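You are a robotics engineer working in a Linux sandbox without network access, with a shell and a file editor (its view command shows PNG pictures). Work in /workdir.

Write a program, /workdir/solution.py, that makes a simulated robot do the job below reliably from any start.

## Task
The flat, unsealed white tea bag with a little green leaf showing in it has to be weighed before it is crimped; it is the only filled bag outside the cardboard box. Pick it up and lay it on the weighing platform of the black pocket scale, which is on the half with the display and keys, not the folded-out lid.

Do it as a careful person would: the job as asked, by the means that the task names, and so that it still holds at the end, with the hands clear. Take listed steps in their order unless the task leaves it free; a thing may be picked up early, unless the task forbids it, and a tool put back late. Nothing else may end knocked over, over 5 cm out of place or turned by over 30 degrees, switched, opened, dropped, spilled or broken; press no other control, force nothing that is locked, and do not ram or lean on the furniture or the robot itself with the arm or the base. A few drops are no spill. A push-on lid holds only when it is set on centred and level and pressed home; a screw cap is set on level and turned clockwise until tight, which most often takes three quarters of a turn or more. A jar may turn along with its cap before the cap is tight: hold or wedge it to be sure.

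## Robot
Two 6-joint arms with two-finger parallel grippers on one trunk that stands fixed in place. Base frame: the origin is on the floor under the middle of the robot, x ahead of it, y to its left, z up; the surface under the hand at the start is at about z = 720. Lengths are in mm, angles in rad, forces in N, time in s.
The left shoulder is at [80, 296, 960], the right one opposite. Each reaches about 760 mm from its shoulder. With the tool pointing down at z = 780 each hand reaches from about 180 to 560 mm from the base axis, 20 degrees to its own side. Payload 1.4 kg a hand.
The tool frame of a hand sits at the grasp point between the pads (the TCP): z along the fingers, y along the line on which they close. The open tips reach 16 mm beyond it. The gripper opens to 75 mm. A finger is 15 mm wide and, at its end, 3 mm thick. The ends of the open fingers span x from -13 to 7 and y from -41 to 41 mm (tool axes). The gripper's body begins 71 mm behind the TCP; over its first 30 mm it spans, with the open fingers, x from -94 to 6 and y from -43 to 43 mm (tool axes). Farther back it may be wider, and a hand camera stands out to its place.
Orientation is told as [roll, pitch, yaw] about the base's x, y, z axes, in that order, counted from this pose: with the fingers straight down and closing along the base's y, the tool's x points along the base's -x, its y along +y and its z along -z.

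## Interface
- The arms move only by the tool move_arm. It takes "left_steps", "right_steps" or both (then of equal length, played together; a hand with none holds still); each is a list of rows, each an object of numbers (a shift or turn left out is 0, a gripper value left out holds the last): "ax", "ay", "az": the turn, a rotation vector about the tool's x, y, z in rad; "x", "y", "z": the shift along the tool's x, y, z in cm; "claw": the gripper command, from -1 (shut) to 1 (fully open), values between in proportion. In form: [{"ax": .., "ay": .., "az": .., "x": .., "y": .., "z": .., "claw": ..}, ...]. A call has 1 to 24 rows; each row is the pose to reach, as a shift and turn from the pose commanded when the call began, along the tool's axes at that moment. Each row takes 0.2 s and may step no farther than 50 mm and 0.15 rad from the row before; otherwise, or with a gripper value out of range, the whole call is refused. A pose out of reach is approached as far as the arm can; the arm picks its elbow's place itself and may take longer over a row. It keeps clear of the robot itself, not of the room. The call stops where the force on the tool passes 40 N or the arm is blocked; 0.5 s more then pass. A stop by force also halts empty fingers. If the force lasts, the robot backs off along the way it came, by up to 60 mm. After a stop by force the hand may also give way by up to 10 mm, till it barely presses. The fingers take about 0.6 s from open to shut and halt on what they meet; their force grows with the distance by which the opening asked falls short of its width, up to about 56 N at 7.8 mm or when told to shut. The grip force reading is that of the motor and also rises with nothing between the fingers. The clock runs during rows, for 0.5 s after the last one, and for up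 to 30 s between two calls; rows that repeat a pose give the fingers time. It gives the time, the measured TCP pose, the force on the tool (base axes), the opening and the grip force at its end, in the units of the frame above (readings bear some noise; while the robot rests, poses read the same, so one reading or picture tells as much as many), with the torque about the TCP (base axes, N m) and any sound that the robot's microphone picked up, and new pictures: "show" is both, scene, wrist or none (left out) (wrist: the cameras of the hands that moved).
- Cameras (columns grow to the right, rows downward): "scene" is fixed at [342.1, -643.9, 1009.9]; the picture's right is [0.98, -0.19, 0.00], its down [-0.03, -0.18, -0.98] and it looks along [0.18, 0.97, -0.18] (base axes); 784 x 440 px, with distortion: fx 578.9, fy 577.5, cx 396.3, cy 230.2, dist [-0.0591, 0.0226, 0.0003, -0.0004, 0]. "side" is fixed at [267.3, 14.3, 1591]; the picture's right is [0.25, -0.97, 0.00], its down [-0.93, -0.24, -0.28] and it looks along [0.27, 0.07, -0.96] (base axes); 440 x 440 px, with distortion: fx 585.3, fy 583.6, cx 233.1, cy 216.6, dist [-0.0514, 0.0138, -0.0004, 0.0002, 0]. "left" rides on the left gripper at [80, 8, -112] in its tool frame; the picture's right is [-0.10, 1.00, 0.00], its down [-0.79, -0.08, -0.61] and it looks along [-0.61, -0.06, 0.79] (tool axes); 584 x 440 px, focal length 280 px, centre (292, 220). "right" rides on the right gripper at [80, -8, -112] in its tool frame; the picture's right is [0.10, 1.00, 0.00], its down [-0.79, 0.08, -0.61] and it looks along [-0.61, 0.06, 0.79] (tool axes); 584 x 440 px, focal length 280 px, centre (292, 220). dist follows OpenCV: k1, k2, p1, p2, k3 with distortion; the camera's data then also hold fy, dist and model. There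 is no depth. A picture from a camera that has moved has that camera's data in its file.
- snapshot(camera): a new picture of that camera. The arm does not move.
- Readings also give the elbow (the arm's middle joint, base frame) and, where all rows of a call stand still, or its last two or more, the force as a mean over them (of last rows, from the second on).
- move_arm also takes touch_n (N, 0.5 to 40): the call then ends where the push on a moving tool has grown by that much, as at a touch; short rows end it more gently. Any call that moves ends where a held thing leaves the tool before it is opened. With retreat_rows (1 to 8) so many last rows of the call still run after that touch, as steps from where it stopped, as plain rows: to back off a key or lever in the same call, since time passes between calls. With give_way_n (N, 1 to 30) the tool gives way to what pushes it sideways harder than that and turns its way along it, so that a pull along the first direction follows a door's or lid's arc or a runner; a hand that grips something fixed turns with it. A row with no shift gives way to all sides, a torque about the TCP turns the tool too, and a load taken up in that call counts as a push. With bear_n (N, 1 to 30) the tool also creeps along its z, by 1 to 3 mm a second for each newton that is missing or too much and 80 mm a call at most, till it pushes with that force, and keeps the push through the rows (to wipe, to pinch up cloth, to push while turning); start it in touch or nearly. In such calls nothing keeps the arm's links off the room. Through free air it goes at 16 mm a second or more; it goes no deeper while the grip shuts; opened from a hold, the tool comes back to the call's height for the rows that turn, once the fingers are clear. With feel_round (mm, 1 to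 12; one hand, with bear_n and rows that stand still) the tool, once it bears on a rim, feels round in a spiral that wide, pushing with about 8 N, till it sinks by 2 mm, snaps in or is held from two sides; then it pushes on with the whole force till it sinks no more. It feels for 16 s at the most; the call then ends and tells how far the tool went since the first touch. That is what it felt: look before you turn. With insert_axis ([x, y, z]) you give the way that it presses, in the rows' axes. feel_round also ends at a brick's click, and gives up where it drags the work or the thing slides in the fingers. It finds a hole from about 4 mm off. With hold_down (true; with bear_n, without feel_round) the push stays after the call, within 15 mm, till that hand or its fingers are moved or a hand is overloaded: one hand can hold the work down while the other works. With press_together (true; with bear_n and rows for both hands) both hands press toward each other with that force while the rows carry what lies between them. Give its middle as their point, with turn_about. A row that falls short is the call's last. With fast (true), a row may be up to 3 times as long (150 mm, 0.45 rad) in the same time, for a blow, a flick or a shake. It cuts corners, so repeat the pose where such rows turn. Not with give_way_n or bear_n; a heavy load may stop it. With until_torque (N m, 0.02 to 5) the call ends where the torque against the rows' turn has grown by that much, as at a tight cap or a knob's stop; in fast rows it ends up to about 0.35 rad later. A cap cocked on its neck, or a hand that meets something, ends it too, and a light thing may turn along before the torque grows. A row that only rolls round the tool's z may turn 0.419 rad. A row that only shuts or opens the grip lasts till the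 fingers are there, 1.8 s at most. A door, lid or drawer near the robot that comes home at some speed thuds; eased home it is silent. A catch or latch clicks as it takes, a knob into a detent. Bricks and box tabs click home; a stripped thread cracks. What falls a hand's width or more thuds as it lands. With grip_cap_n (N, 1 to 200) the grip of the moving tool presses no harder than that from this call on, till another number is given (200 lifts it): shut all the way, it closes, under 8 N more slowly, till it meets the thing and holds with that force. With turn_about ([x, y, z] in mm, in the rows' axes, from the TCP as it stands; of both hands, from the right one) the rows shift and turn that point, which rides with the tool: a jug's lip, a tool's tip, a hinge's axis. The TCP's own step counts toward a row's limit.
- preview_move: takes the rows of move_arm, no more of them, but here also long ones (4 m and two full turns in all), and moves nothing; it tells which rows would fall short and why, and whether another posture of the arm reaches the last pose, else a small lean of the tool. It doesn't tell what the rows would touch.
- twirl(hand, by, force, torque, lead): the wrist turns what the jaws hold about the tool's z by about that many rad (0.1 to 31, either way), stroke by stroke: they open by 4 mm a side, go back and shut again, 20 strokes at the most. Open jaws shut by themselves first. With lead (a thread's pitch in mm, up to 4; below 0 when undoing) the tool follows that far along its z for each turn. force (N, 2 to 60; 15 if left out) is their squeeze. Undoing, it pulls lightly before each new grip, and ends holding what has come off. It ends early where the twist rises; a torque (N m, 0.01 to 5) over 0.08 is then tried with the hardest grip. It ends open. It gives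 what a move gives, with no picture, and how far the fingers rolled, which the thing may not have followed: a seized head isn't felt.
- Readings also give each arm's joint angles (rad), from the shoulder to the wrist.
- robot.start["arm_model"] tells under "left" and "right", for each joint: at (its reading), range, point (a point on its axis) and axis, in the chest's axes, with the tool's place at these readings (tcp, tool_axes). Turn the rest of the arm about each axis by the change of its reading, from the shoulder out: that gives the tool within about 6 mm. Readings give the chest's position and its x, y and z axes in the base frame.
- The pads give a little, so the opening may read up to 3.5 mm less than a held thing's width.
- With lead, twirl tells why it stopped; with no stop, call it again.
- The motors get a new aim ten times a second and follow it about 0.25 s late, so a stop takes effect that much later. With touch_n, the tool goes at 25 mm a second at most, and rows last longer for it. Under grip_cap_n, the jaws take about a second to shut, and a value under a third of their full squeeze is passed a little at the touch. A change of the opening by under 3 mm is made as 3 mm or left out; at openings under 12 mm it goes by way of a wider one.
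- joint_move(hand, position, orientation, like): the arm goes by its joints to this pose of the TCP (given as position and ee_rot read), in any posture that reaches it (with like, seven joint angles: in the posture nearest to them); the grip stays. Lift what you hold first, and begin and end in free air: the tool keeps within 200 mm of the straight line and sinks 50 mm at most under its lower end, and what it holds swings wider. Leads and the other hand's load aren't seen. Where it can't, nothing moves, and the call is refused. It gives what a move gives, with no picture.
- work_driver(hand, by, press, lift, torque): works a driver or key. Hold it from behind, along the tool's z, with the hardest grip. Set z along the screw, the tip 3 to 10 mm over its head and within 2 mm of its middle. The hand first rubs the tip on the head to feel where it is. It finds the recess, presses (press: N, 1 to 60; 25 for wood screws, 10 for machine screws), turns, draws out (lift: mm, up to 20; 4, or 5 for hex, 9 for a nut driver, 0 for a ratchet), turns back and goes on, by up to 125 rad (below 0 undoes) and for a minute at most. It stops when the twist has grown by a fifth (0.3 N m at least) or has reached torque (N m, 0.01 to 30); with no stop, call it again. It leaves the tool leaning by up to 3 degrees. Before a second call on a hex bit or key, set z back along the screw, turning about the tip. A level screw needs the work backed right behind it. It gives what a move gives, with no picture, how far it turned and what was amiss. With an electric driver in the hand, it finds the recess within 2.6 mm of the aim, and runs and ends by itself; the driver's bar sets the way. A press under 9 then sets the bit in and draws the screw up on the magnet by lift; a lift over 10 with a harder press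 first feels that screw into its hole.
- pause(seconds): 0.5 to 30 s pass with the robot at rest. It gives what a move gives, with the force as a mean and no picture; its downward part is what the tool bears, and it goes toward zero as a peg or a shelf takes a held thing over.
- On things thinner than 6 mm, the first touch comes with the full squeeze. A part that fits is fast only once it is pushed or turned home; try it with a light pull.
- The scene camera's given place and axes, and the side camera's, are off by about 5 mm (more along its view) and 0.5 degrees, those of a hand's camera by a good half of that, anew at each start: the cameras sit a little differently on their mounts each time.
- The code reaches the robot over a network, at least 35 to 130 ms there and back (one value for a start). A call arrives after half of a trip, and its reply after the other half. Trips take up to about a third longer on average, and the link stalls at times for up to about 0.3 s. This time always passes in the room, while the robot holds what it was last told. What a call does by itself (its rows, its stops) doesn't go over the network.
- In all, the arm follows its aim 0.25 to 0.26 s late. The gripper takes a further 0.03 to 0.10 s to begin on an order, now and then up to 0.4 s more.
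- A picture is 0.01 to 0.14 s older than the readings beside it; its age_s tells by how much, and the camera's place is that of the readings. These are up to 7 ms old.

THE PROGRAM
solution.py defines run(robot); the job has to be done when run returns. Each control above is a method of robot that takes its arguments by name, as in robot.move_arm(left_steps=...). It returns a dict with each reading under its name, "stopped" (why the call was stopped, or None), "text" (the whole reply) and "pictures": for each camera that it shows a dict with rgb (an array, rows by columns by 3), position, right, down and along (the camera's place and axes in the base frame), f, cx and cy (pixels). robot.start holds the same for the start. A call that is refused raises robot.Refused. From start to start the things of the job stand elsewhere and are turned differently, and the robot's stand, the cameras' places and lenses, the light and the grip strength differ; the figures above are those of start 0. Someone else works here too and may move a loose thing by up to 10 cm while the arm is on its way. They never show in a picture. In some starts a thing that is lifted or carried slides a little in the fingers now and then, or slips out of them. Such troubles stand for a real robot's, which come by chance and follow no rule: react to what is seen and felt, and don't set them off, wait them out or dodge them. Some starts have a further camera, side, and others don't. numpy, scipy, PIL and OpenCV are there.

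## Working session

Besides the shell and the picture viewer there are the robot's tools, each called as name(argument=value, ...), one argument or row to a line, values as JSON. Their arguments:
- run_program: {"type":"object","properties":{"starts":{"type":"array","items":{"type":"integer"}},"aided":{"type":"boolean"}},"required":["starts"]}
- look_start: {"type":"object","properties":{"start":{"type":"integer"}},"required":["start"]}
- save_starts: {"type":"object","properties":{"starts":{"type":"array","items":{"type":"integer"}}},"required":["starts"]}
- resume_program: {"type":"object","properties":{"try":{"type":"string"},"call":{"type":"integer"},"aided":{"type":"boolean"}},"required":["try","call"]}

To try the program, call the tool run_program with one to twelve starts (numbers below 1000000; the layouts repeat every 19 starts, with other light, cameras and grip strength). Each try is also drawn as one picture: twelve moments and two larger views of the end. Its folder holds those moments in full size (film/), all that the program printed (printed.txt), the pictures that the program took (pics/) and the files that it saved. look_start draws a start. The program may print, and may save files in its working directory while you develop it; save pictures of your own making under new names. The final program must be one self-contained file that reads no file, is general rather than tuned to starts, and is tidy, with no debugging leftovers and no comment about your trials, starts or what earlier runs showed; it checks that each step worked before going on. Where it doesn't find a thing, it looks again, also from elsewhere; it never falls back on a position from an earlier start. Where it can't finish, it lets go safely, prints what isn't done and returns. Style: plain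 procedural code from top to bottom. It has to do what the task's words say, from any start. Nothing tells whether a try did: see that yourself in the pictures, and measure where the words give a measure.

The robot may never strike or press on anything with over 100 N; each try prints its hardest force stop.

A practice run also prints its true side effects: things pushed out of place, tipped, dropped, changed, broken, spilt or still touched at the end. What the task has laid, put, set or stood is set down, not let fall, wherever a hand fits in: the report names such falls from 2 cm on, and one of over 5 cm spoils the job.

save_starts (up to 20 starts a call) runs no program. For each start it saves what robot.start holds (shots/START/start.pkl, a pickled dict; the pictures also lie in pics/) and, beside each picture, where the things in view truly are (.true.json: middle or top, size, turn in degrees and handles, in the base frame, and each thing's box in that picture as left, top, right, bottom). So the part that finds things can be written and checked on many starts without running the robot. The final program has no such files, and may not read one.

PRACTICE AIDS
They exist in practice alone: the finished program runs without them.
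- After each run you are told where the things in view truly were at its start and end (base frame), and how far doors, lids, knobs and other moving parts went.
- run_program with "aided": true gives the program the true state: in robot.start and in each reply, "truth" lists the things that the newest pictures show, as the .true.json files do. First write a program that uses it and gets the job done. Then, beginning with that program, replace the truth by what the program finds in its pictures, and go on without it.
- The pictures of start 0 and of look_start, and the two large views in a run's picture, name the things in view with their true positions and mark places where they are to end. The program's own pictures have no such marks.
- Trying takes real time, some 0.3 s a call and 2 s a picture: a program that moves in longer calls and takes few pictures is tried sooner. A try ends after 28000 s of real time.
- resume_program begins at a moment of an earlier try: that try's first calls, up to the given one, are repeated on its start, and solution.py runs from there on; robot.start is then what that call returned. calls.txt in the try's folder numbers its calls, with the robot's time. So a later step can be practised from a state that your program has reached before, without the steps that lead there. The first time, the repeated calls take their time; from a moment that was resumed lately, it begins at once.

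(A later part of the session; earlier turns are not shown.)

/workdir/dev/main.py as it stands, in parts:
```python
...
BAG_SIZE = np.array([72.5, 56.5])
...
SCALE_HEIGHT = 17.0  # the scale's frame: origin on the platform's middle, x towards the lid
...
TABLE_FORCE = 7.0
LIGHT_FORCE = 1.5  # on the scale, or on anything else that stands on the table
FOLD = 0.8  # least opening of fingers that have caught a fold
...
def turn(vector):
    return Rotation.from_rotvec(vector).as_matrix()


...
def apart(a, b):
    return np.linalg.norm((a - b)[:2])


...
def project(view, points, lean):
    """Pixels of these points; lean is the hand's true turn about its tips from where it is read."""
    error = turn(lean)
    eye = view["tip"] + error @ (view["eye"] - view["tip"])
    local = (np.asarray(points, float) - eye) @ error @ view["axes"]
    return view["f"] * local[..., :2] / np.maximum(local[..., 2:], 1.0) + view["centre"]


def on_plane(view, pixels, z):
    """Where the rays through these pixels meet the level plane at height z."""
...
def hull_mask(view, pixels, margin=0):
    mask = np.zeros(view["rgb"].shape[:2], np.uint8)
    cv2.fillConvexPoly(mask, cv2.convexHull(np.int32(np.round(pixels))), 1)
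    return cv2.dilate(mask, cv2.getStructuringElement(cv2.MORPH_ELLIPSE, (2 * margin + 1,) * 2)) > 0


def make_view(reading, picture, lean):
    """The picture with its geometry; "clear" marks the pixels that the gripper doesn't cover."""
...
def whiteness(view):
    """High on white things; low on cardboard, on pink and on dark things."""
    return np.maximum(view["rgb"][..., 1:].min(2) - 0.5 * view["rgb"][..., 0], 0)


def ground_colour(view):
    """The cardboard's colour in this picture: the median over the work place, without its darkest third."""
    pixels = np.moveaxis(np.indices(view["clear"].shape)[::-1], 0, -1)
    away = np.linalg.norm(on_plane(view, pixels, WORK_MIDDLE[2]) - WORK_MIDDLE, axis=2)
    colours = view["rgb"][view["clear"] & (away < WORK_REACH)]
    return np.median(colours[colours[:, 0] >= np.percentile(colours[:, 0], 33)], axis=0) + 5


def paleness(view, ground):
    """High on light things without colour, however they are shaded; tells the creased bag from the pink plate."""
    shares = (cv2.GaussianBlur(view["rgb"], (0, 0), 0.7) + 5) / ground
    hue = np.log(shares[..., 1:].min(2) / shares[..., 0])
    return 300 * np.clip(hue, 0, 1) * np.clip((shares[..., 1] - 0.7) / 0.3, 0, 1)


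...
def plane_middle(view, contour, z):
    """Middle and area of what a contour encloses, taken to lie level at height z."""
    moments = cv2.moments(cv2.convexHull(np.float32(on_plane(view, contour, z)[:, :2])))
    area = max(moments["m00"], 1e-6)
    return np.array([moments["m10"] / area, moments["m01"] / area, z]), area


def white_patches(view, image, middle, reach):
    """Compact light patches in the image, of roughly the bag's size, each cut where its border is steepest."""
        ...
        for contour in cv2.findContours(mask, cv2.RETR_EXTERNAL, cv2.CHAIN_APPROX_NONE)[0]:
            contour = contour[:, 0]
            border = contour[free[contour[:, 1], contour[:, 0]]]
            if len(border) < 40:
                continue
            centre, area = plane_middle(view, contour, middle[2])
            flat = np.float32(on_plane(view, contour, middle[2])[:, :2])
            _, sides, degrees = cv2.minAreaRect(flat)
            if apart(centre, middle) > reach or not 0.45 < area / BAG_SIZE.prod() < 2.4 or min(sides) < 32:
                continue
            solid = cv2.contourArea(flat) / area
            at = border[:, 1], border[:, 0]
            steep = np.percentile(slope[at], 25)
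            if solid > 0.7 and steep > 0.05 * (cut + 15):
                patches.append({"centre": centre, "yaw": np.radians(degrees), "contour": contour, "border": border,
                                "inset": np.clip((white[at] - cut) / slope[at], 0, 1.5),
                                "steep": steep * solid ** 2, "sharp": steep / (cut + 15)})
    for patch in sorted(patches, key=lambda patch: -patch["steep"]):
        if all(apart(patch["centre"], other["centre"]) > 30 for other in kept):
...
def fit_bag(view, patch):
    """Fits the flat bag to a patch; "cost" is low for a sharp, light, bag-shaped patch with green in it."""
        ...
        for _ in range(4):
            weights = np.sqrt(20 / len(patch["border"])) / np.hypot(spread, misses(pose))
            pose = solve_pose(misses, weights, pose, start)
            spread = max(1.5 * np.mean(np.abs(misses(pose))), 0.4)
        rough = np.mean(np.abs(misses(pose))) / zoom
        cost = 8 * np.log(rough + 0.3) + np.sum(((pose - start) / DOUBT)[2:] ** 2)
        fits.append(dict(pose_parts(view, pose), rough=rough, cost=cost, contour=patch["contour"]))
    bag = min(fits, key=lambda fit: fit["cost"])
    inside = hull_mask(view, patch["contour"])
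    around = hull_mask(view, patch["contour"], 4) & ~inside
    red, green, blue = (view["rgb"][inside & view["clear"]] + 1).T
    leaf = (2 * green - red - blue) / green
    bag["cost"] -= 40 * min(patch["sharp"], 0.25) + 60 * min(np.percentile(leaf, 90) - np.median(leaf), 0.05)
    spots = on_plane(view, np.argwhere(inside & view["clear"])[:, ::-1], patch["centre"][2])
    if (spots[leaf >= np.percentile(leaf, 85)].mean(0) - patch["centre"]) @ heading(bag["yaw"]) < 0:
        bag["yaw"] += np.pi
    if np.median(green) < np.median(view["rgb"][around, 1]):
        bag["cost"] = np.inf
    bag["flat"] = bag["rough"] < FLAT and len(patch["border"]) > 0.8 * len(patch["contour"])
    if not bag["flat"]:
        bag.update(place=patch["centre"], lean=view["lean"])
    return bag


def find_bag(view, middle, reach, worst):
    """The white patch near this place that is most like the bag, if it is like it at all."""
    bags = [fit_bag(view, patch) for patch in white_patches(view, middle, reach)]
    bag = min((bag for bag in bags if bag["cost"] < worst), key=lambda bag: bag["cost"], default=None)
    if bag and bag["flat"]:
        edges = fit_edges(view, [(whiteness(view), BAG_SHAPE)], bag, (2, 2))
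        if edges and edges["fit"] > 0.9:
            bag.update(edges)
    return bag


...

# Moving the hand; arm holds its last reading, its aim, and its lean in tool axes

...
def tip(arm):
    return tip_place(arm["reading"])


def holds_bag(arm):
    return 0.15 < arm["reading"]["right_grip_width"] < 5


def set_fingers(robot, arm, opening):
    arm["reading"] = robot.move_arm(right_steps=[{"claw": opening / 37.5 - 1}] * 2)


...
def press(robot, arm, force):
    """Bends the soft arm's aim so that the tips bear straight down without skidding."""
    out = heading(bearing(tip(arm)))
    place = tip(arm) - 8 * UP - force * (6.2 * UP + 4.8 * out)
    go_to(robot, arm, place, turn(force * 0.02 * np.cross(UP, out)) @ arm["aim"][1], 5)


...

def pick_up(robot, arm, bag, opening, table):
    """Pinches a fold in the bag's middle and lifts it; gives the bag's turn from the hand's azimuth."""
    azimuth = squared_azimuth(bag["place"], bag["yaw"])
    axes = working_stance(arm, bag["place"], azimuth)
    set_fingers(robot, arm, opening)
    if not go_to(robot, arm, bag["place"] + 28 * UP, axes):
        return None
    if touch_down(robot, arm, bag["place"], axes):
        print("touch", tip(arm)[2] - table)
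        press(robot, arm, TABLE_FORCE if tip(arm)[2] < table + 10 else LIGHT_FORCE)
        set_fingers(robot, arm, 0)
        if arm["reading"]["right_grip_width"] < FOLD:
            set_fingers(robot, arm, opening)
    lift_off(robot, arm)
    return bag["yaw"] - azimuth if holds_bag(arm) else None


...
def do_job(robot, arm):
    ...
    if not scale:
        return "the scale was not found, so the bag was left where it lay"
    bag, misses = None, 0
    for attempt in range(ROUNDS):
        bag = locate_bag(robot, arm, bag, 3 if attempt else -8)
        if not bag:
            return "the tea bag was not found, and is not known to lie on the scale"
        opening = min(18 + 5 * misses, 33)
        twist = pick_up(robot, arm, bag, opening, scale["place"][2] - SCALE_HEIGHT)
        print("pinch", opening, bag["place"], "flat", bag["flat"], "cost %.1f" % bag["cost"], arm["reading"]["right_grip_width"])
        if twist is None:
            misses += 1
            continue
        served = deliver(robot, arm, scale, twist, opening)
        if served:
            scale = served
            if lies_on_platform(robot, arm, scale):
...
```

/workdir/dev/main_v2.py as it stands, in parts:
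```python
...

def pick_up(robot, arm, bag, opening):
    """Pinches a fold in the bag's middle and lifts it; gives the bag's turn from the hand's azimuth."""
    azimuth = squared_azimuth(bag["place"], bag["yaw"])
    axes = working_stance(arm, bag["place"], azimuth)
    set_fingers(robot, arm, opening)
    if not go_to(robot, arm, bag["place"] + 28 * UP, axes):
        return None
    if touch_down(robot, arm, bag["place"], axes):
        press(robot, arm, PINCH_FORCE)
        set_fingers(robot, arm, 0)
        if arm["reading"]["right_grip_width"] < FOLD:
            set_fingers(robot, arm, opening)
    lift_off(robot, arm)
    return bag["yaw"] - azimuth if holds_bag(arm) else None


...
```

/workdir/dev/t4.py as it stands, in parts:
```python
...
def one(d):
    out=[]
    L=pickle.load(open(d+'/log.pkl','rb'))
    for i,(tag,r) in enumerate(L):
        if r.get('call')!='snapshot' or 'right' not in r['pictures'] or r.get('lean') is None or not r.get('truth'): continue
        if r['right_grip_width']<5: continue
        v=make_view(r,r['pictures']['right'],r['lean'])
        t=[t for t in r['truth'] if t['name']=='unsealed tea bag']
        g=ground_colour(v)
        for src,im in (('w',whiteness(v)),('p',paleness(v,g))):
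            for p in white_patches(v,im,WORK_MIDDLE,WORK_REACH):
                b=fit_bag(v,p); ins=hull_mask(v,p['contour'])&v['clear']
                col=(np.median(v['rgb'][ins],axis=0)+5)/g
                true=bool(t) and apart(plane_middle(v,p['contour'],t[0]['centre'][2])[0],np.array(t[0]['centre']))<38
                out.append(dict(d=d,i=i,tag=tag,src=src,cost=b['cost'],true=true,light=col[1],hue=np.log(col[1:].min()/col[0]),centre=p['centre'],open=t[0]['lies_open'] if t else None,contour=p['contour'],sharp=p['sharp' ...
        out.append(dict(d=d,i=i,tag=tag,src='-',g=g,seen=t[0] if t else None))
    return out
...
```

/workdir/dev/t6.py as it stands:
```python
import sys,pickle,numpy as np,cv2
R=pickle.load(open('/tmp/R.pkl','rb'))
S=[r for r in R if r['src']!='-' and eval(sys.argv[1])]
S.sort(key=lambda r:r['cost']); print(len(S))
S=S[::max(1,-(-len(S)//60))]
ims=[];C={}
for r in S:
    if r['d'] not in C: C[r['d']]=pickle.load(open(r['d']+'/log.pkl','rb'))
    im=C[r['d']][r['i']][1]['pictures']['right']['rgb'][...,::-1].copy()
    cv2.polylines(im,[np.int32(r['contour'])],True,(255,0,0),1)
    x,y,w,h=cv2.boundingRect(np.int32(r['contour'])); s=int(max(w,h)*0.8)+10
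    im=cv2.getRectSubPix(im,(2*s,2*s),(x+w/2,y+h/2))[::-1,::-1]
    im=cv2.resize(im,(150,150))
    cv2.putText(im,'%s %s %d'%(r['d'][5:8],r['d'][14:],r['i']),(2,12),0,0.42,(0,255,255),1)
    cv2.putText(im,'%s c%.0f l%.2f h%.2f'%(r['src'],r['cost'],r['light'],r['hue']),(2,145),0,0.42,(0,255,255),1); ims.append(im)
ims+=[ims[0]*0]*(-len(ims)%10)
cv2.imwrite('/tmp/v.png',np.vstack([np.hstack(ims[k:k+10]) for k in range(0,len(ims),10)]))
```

View /tmp/v.png

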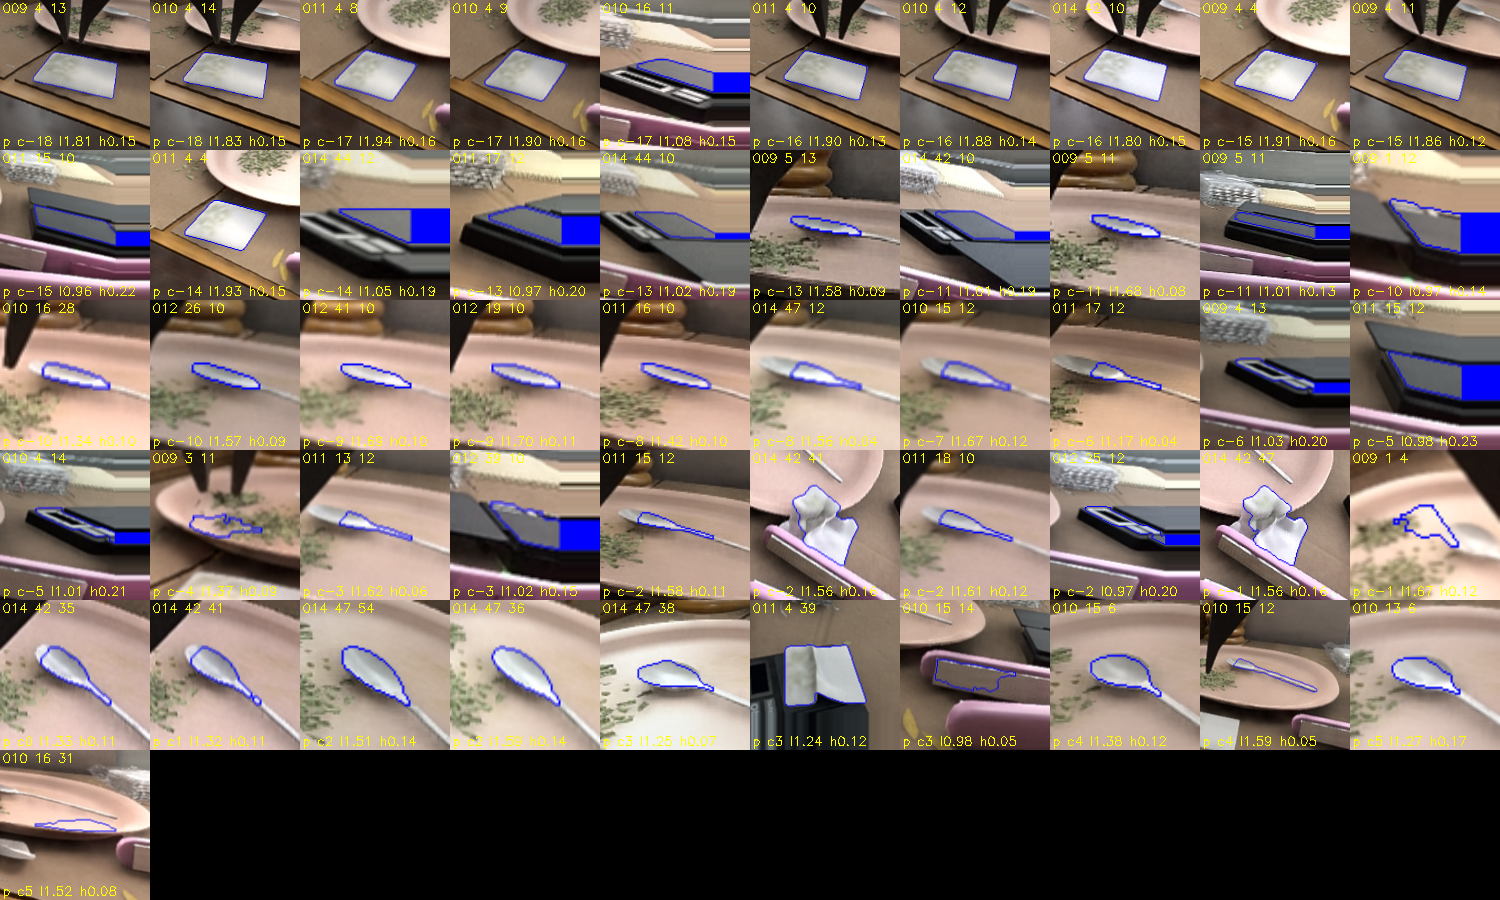

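```bash
cd /workdir; python - <<'E'
s=open('dev/t4.py').read()
s=s.replace("<38\n","<38\n                if t and not true: true=bool(hull_mask(v,p['contour'],12)[tuple(np.clip(np.int32(project(v,t[0]['centre'],v['lean'])),0,[583,439]))[::-1]]) or apart(p['centre'],np.array(t[0]['centre']))<55\n                ray=p['centre']-v['eye']; red,green,blue=(v['rgb'][ins]+1).T; leaf=(2*green-red-blue)/green; flat=np.float32(on_plane(v,p['contour'],725)[:,:2])\n                ex=dict(el=-ray[2]/np.linalg.norm(ray),area=plane_middle(v,p['contour'],725)[1]/BAG_SIZE.prod(),side=min(cv2.minAreaRect(flat)[1]),leaf=np.percentile(leaf,90)-np.median(leaf),border=len(p['border'])/len(p['contour']))\n")
s=s.replace("rough=b['rough'])","rough=b['rough'],**ex)")
open('dev/t4.py','w').write(s)
E
cat > dev/t5.py <<'E'
import sys,pickle,numpy as np
np.set_printoptions(precision=2,suppress=True,linewidth=200)
R=pickle.load(open('/tmp/R.pkl','rb'))
q=lambda x:np.percentile(x,[0,2,10,50,90,100]) if len(x) else None
for src in 'wp':
  for name,f in (('flat',lambda r:r['true'] and r['open']>0.985),('creased',lambda r:r['true'] and r['open']<=0.985),('false',lambda r:not r['true'])):
    S=[r for r in R if r['src']==src and f(r) and eval(sys.argv[1])]
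    print(src,name,len(S),*['%s %s'%(k,q([r[k] for r in S])) for k in sys.argv[2:]])
E
python dev/t4.py 009 010 011 012 014; python dev/t5.py "r['cost']<8 and r['light']>0.9" el area side leaf; echo;  python dev/t5.py "r['cost']<8 and r['light']>0.95 and r['el']>0.42" cost area side leaf;  python dev/t6.py "not r['true'] and r['cost']<8 and r['light']>0.95 and r['el']>0.42"
```

```text
w flat 131 el [0.39 0.4  0.42 0.61 0.7  0.72] area [0.45 0.74 0.95 1.07 1.23 1.34] side [42.84 49.41 55.4  58.55 64.01 67.74] leaf [0.02 0.03 0.04 0.05 0.05 0.06]
w creased 55 el [0.37 0.39 0.47 0.56 0.63 0.74] area [0.47 0.48 0.62 0.94 1.15 1.3 ] side [32.88 35.58 48.45 64.21 72.64 78.02] leaf [0.01 0.01 0.03 0.05 0.06 0.07]
w false 64 el [0.17 0.18 0.21 0.28 0.39 0.81] area [0.46 0.46 0.49 0.79 1.51 2.25] side [ 32.15  32.83  33.92  45.56  90.47 106.77] leaf [0.01 0.01 0.02 0.03 0.19 0.27]
p flat 131 el [0.39 0.4  0.42 0.61 0.7  0.72] area [0.45 0.75 0.96 1.1  1.24 1.36] side [42.84 49.57 56.29 59.76 65.39 69.65] leaf [0.02 0.03 0.04 0.05 0.05 0.06]
p creased 77 el [0.37 0.39 0.51 0.59 0.7  0.75] area [0.46 0.53 0.66 0.96 1.26 1.46] side [32.18 35.95 50.35 64.32 72.78 79.92] leaf [0.01 0.03 0.04 0.05 0.07 0.07]
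p false 113 el [0.16 0.18 0.23 0.31 0.46 0.81] area [0.45 0.46 0.47 0.58 1.15 2.38] side [32.16 32.43 33.7  40.38 58.06 97.3 ] leaf [0.01 0.01 0.01 0.02 0.04 0.2 ]

w flat 119 cost [-19.47 -19.27 -19.05 -17.39 -15.36 -13.11] area [0.45 0.68 0.95 1.06 1.2  1.34] side [42.84 47.87 55.2  58.47 63.23 67.74] leaf [0.02 0.03 0.04 0.05 0.05 0.06]
w creased 52 cost [-8.19 -7.97 -7.22 -3.54  0.76  7.98] area [0.47 0.48 0.66 0.95 1.16 1.3 ] side [35.26 39.42 49.92 64.33 72.76 78.02] leaf [0.01 0.01 0.03 0.05 0.06 0.07]
w false 4 cost [0.48 0.66 1.35 3.87 4.41 4.44] area [0.51 0.52 0.53 0.68 0.91 0.96] side [33.16 33.27 33.7  38.55 42.45 42.57] leaf [0.02 0.02 0.03 0.05 0.15 0.19]
p flat 119 cost [-19.83 -19.41 -19.07 -17.81 -16.   -13.17] area [0.45 0.69 0.98 1.09 1.23 1.36] side [42.84 47.97 56.26 59.7  63.97 68.52] leaf [0.02 0.03 0.04 0.05 0.05 0.06]
p creased 74 cost [-16.   -14.93  -7.19  -4.17   1.31   7.59] area [0.52 0.55 0.69 0.97 1.27 1.46] side [34.82 37.57 50.65 64.45 73.09 79.92] leaf [0.01 0.03 0.03 0.05 0.07 0.07]
p false 18 cost [-5.29 -5.02 -1.88  1.95  6.62  7.96] area [0.45 0.45 0.46 0.5  0.65 0.94] side [32.16 32.31 34.24 37.38 46.06 63.9 ] leaf [0.01 0.01 0.01 0.02 0.04 0.11]
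22
```

View /tmp/v.png

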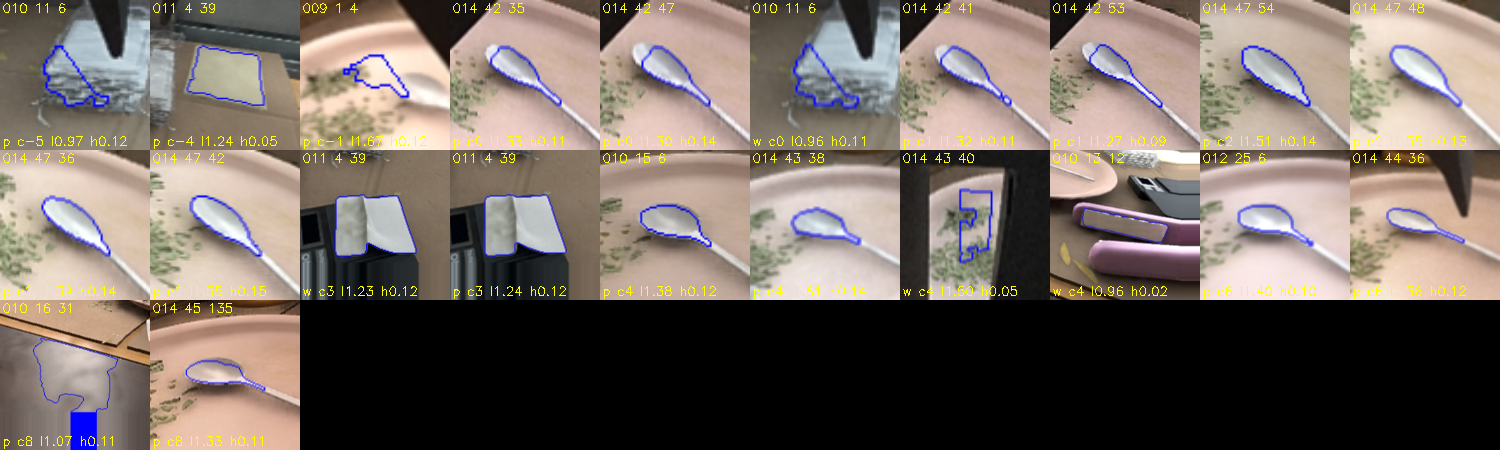

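```bash
cd /workdir; python - <<'E'
s=open('dev/main.py').read()
def rep(a,b):
    global s
    assert s.count(a)==1,a
    s=s.replace(a,b)
rep('''            if apart(centre, middle) > reach or not 0.45 < area / BAG_SIZE.prod() < 2.4 or min(sides) < 32:
                continue
''','''            grazing = view["eye"][2] - centre[2] < 0.38 * apart(view["eye"], centre)
            if grazing or apart(centre, middle) > reach or not 0.55 < area / BAG_SIZE.prod() < 2.4 or min(sides) < 40:
                continue
''')
rep('''    around = hull_mask(view, patch["contour"], 4) & ~inside
''','')
rep('''    if np.median(green) < np.median(view["rgb"][around, 1]):
        bag["cost"] = np.inf
''','')
rep('''    inside = hull_mask(view, patch["contour"])
    red, green, blue = (view["rgb"][inside & view["clear"]] + 1).T''','''    inside = hull_mask(view, patch["contour"]) & view["clear"]
    red, green, blue = (view["rgb"][inside] + 1).T''')
rep('''np.argwhere(inside & view["clear"])''','np.argwhere(inside)')
rep('''def find_bag(view, middle, reach, worst):
    """The white patch near this place that is most like the bag, if it is like it at all."""
    bags = [fit_bag(view, patch) for patch in white_patches(view, middle, reach)]
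''','''def is_white(view, patch, ground):
    inside = hull_mask(view, patch["contour"]) & view["clear"]
    red, green, blue = (np.median(view["rgb"][inside], axis=0) + 5) / ground
    return green > 0.95 and min(green, blue) > 1.07 * red


def find_bag(view, middle, reach, worst):
    """The white patch near this place that is most like the bag, if it is like it at all."""
    ground = ground_colour(view)
    patches = [patch for image in (whiteness(view), paleness(view, ground))
               for patch in white_patches(view, image, middle, reach)]
    bags = [fit_bag(view, patch) for patch in patches if is_white(view, patch, ground)]
''')
rep('def pick_up(robot, arm, bag, opening, table):','def pick_up(robot, arm, bag, opening):')
rep('''        print("touch", tip(arm)[2] - table)
        press(robot, arm, TABLE_FORCE if tip(arm)[2] < table + 10 else LIGHT_FORCE)
        set_fingers(robot, arm, 0)
        if arm["reading"]["right_grip_width"] < FOLD:''','''        table = arm.setdefault("table", tip(arm)[2])
        print("touch %.1f %.1f" % (tip(arm)[2] - table, tip(arm)[2] - bag["place"][2]))
        press(robot, arm, TABLE_FORCE if tip(arm)[2] < table + 9 else LIGHT_FORCE)
        set_fingers(robot, arm, 0)
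        if not holds_bag(arm) or arm["reading"]["right_grip_width"] < FOLD:''')
rep(', opening, scale["place"][2] - SCALE_HEIGHT)',', opening)')
rep('# Moving the hand; arm holds its last reading, its aim, and its lean in tool axes','# Moving the hand; arm holds its last reading, its aim, its lean in tool axes and the table\'s height as felt')
open('dev/main.py','w').write(s)
E
cat > dev/t7.py <<'E'
# old against new bag finder on the logged looks
import sys,pickle,glob,numpy as np
sys.path.insert(0,'dev')
import main as N, main_v2 as O
from multiprocessing import Pool
def one(d):
    out=[]
    L=pickle.load(open(d+'/log.pkl','rb'))
    for i,(tag,r) in enumerate(L):
        if r.get('call')!='snapshot' or r.get('lean') is None or not r.get('truth'): continue
        if not ('locate_bag' in tag or 'lies_on' in tag): continue
        v=N.make_view(r,r['pictures']['right'],r['lean'])
        t=[t for t in r['truth'] if t['name']=='unsealed tea bag']
        res=[]
        for M in (O,N):
            b=M.find_bag(v,N.WORK_MIDDLE+(17*N.UP if 'lies_on' in tag else 0),N.WORK_REACH,8 if 'lies_on' in tag else 3)
            res.append(b)
        out.append((d,i,tag.split('<')[-2],t[0] if t else None,*res))
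    return out
if __name__=='__main__':
    ds=sorted(sum([glob.glob('runs/%s_*'%k) for k in sys.argv[1:]],[]))
    R=sum(Pool(2).map(one,ds),[]); diffs=[]
    f=lambda b,t:'none' if not b else '%.0f c%.0f%s'%(N.apart(b['place'],np.array(t['centre'])) if t else -1,b['cost'],'F'*int(b['flat']))
    for d,i,tag,t,a,b in R:
        if a and b and a['flat']==b['flat'] and np.linalg.norm(a['place']-b['place'])<6: diffs.append(np.linalg.norm(a['place']-b['place'])); continue
        if '014_start45' in d and i>40: continue
        print(d[5:],i,tag,t and t['lies_open'],'|',f(a,t),'|',f(b,t))
    print(len(diffs),np.percentile(diffs,[50,90,100]))
E
python dev/t7.py 010 011 012 014
```

```text
010_start15 28 locate_bag 0.72 | 290 c-9F | none
010_start15 30 locate_bag 0.7 | 216 c-0 | none
010_start15 33 locate_bag 0.75 | none | none
010_start15 35 locate_bag 0.67 | 206 c-1 | 266 c2
010_start15 38 locate_bag 0.74 | none | none
010_start15 40 locate_bag 0.67 | none | 263 c2
010_start15 43 locate_bag 0.66 | 272 c-15 | none
010_start15 45 locate_bag 0.75 | none | none
010_start15 48 locate_bag 0.67 | none | none
010_start15 50 locate_bag 0.61 | 253 c0 | none
010_start15 52 locate_bag 0.61 | none | none
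010_start16 49 locate_bag 0.77 | 29 c-5 | none
010_start16 65 locate_bag 0.76 | none | none
010_start16 115 locate_bag 0.57 | none | none
010_start16 120 locate_bag 0.57 | none | none
010_start16 126 locate_bag 0.57 | none | none
010_start16 132 locate_bag 0.58 | none | none
010_start16 138 locate_bag 0.53 | none | none
011_start4 39 lies_on_platform 0.92 | 62 c-9F | 18 c-2
011_start4 41 lies_on_platform 0.92 | 30 c-0 | 34 c-5
012_start31 8 locate_bag 1.0 | 14 c-16F | 13 c-18F
014_start42 31 locate_bag 0.76 | none | none
014_start42 33 locate_bag 0.76 | none | none
014_start42 35 locate_bag 0.76 | 112 c-8 | 53 c-2
014_start42 37 locate_bag 0.76 | none | 34 c2
014_start42 39 locate_bag 0.76 | none | 41 c-13
014_start42 41 locate_bag 0.76 | 113 c-9 | 53 c-2
014_start42 43 locate_bag 0.76 | none | 35 c1
014_start42 45 locate_bag 0.76 | none | 40 c-16
014_start42 47 locate_bag 0.76 | 113 c-11 | 53 c-1
014_start42 49 locate_bag 0.76 | none | 35 c1
014_start42 51 locate_bag 0.76 | none | 42 c-16
014_start42 53 locate_bag 0.76 | 113 c-12 | 53 c-2
014_start42 55 locate_bag 0.76 | none | none
014_start43 32 locate_bag 0.81 | none | none
014_start43 34 locate_bag 0.81 | none | 22 c2
014_start43 36 locate_bag 0.81 | none | 16 c-2
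014_start43 38 locate_bag 0.81 | none | none
014_start43 40 locate_bag 0.81 | none | none
014_start45 31 locate_bag 0.86 | 272 c-7F | none
014_start45 33 locate_bag 0.86 | none | none
014_start45 35 locate_bag 0.86 | 278 c-7F | 7 c-3
014_start45 37 locate_bag 0.86 | 300 c-4 | none
014_start45 39 locate_bag 0.86 | 293 c-4 | none
014_start46 31 locate_bag 0.85 | none | none
014_start47 32 locate_bag 0.9 | none | none
014_start47 34 locate_bag 0.9 | none | 34 c-1
014_start47 36 locate_bag 0.9 | 125 c-15 | 33 c-5
014_start47 38 locate_bag 0.9 | none | none
014_start47 40 locate_bag 0.9 | none | 34 c-5
014_start47 42 locate_bag 0.9 | 125 c-17 | 32 c-5
014_start47 44 locate_bag 0.9 | none | none
014_start47 46 locate_bag 0.9 | none | 34 c-5
014_start47 48 locate_bag 0.9 | 125 c-17 | 33 c-4
014_start47 50 locate_bag 0.9 | none | none
014_start47 52 locate_bag 0.9 | none | 33 c-6
014_start47 54 locate_bag 0.9 | 126 c-17 | 32 c-5
014_start47 56 locate_bag 0.9 | none | none
131 [0.1641513  2.15878817 3.48776577]
```

```bash
cd /workdir; cat > dev/slip.py <<'E'

# dev only: lets the bag go once on the way, to practise the recovery
_go_to = go_to
STATE = {"done": False}
def go_to(robot, arm, place, axes, step=15):
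    if sys._getframe(1).f_code.co_name == "deliver" and not STATE["done"]:
        STATE["done"] = True
        share = [0.0, 0.3, 0.5, 0.7, 0.85, 1.0][int(abs(robot.start["right_position"][0]) * 10) % 6]
        print("LET GO at", share)
        _go_to(robot, arm, arm["aim"][0] + share * (place - arm["aim"][0]), arm["aim"][1] @ turn(share * Rotation.from_matrix(arm["aim"][1].T @ axes).as_rotvec()))
        set_fingers(robot, arm, 14); robot.pause(seconds=0.5); set_fingers(robot, arm, 0)
        return False
    return _go_to(robot, arm, place, axes, step)
E
cat dev/main.py dev/dbg.py dev/slip.py > solution.py; python -c "import solution"
```

```text
(no output)
```

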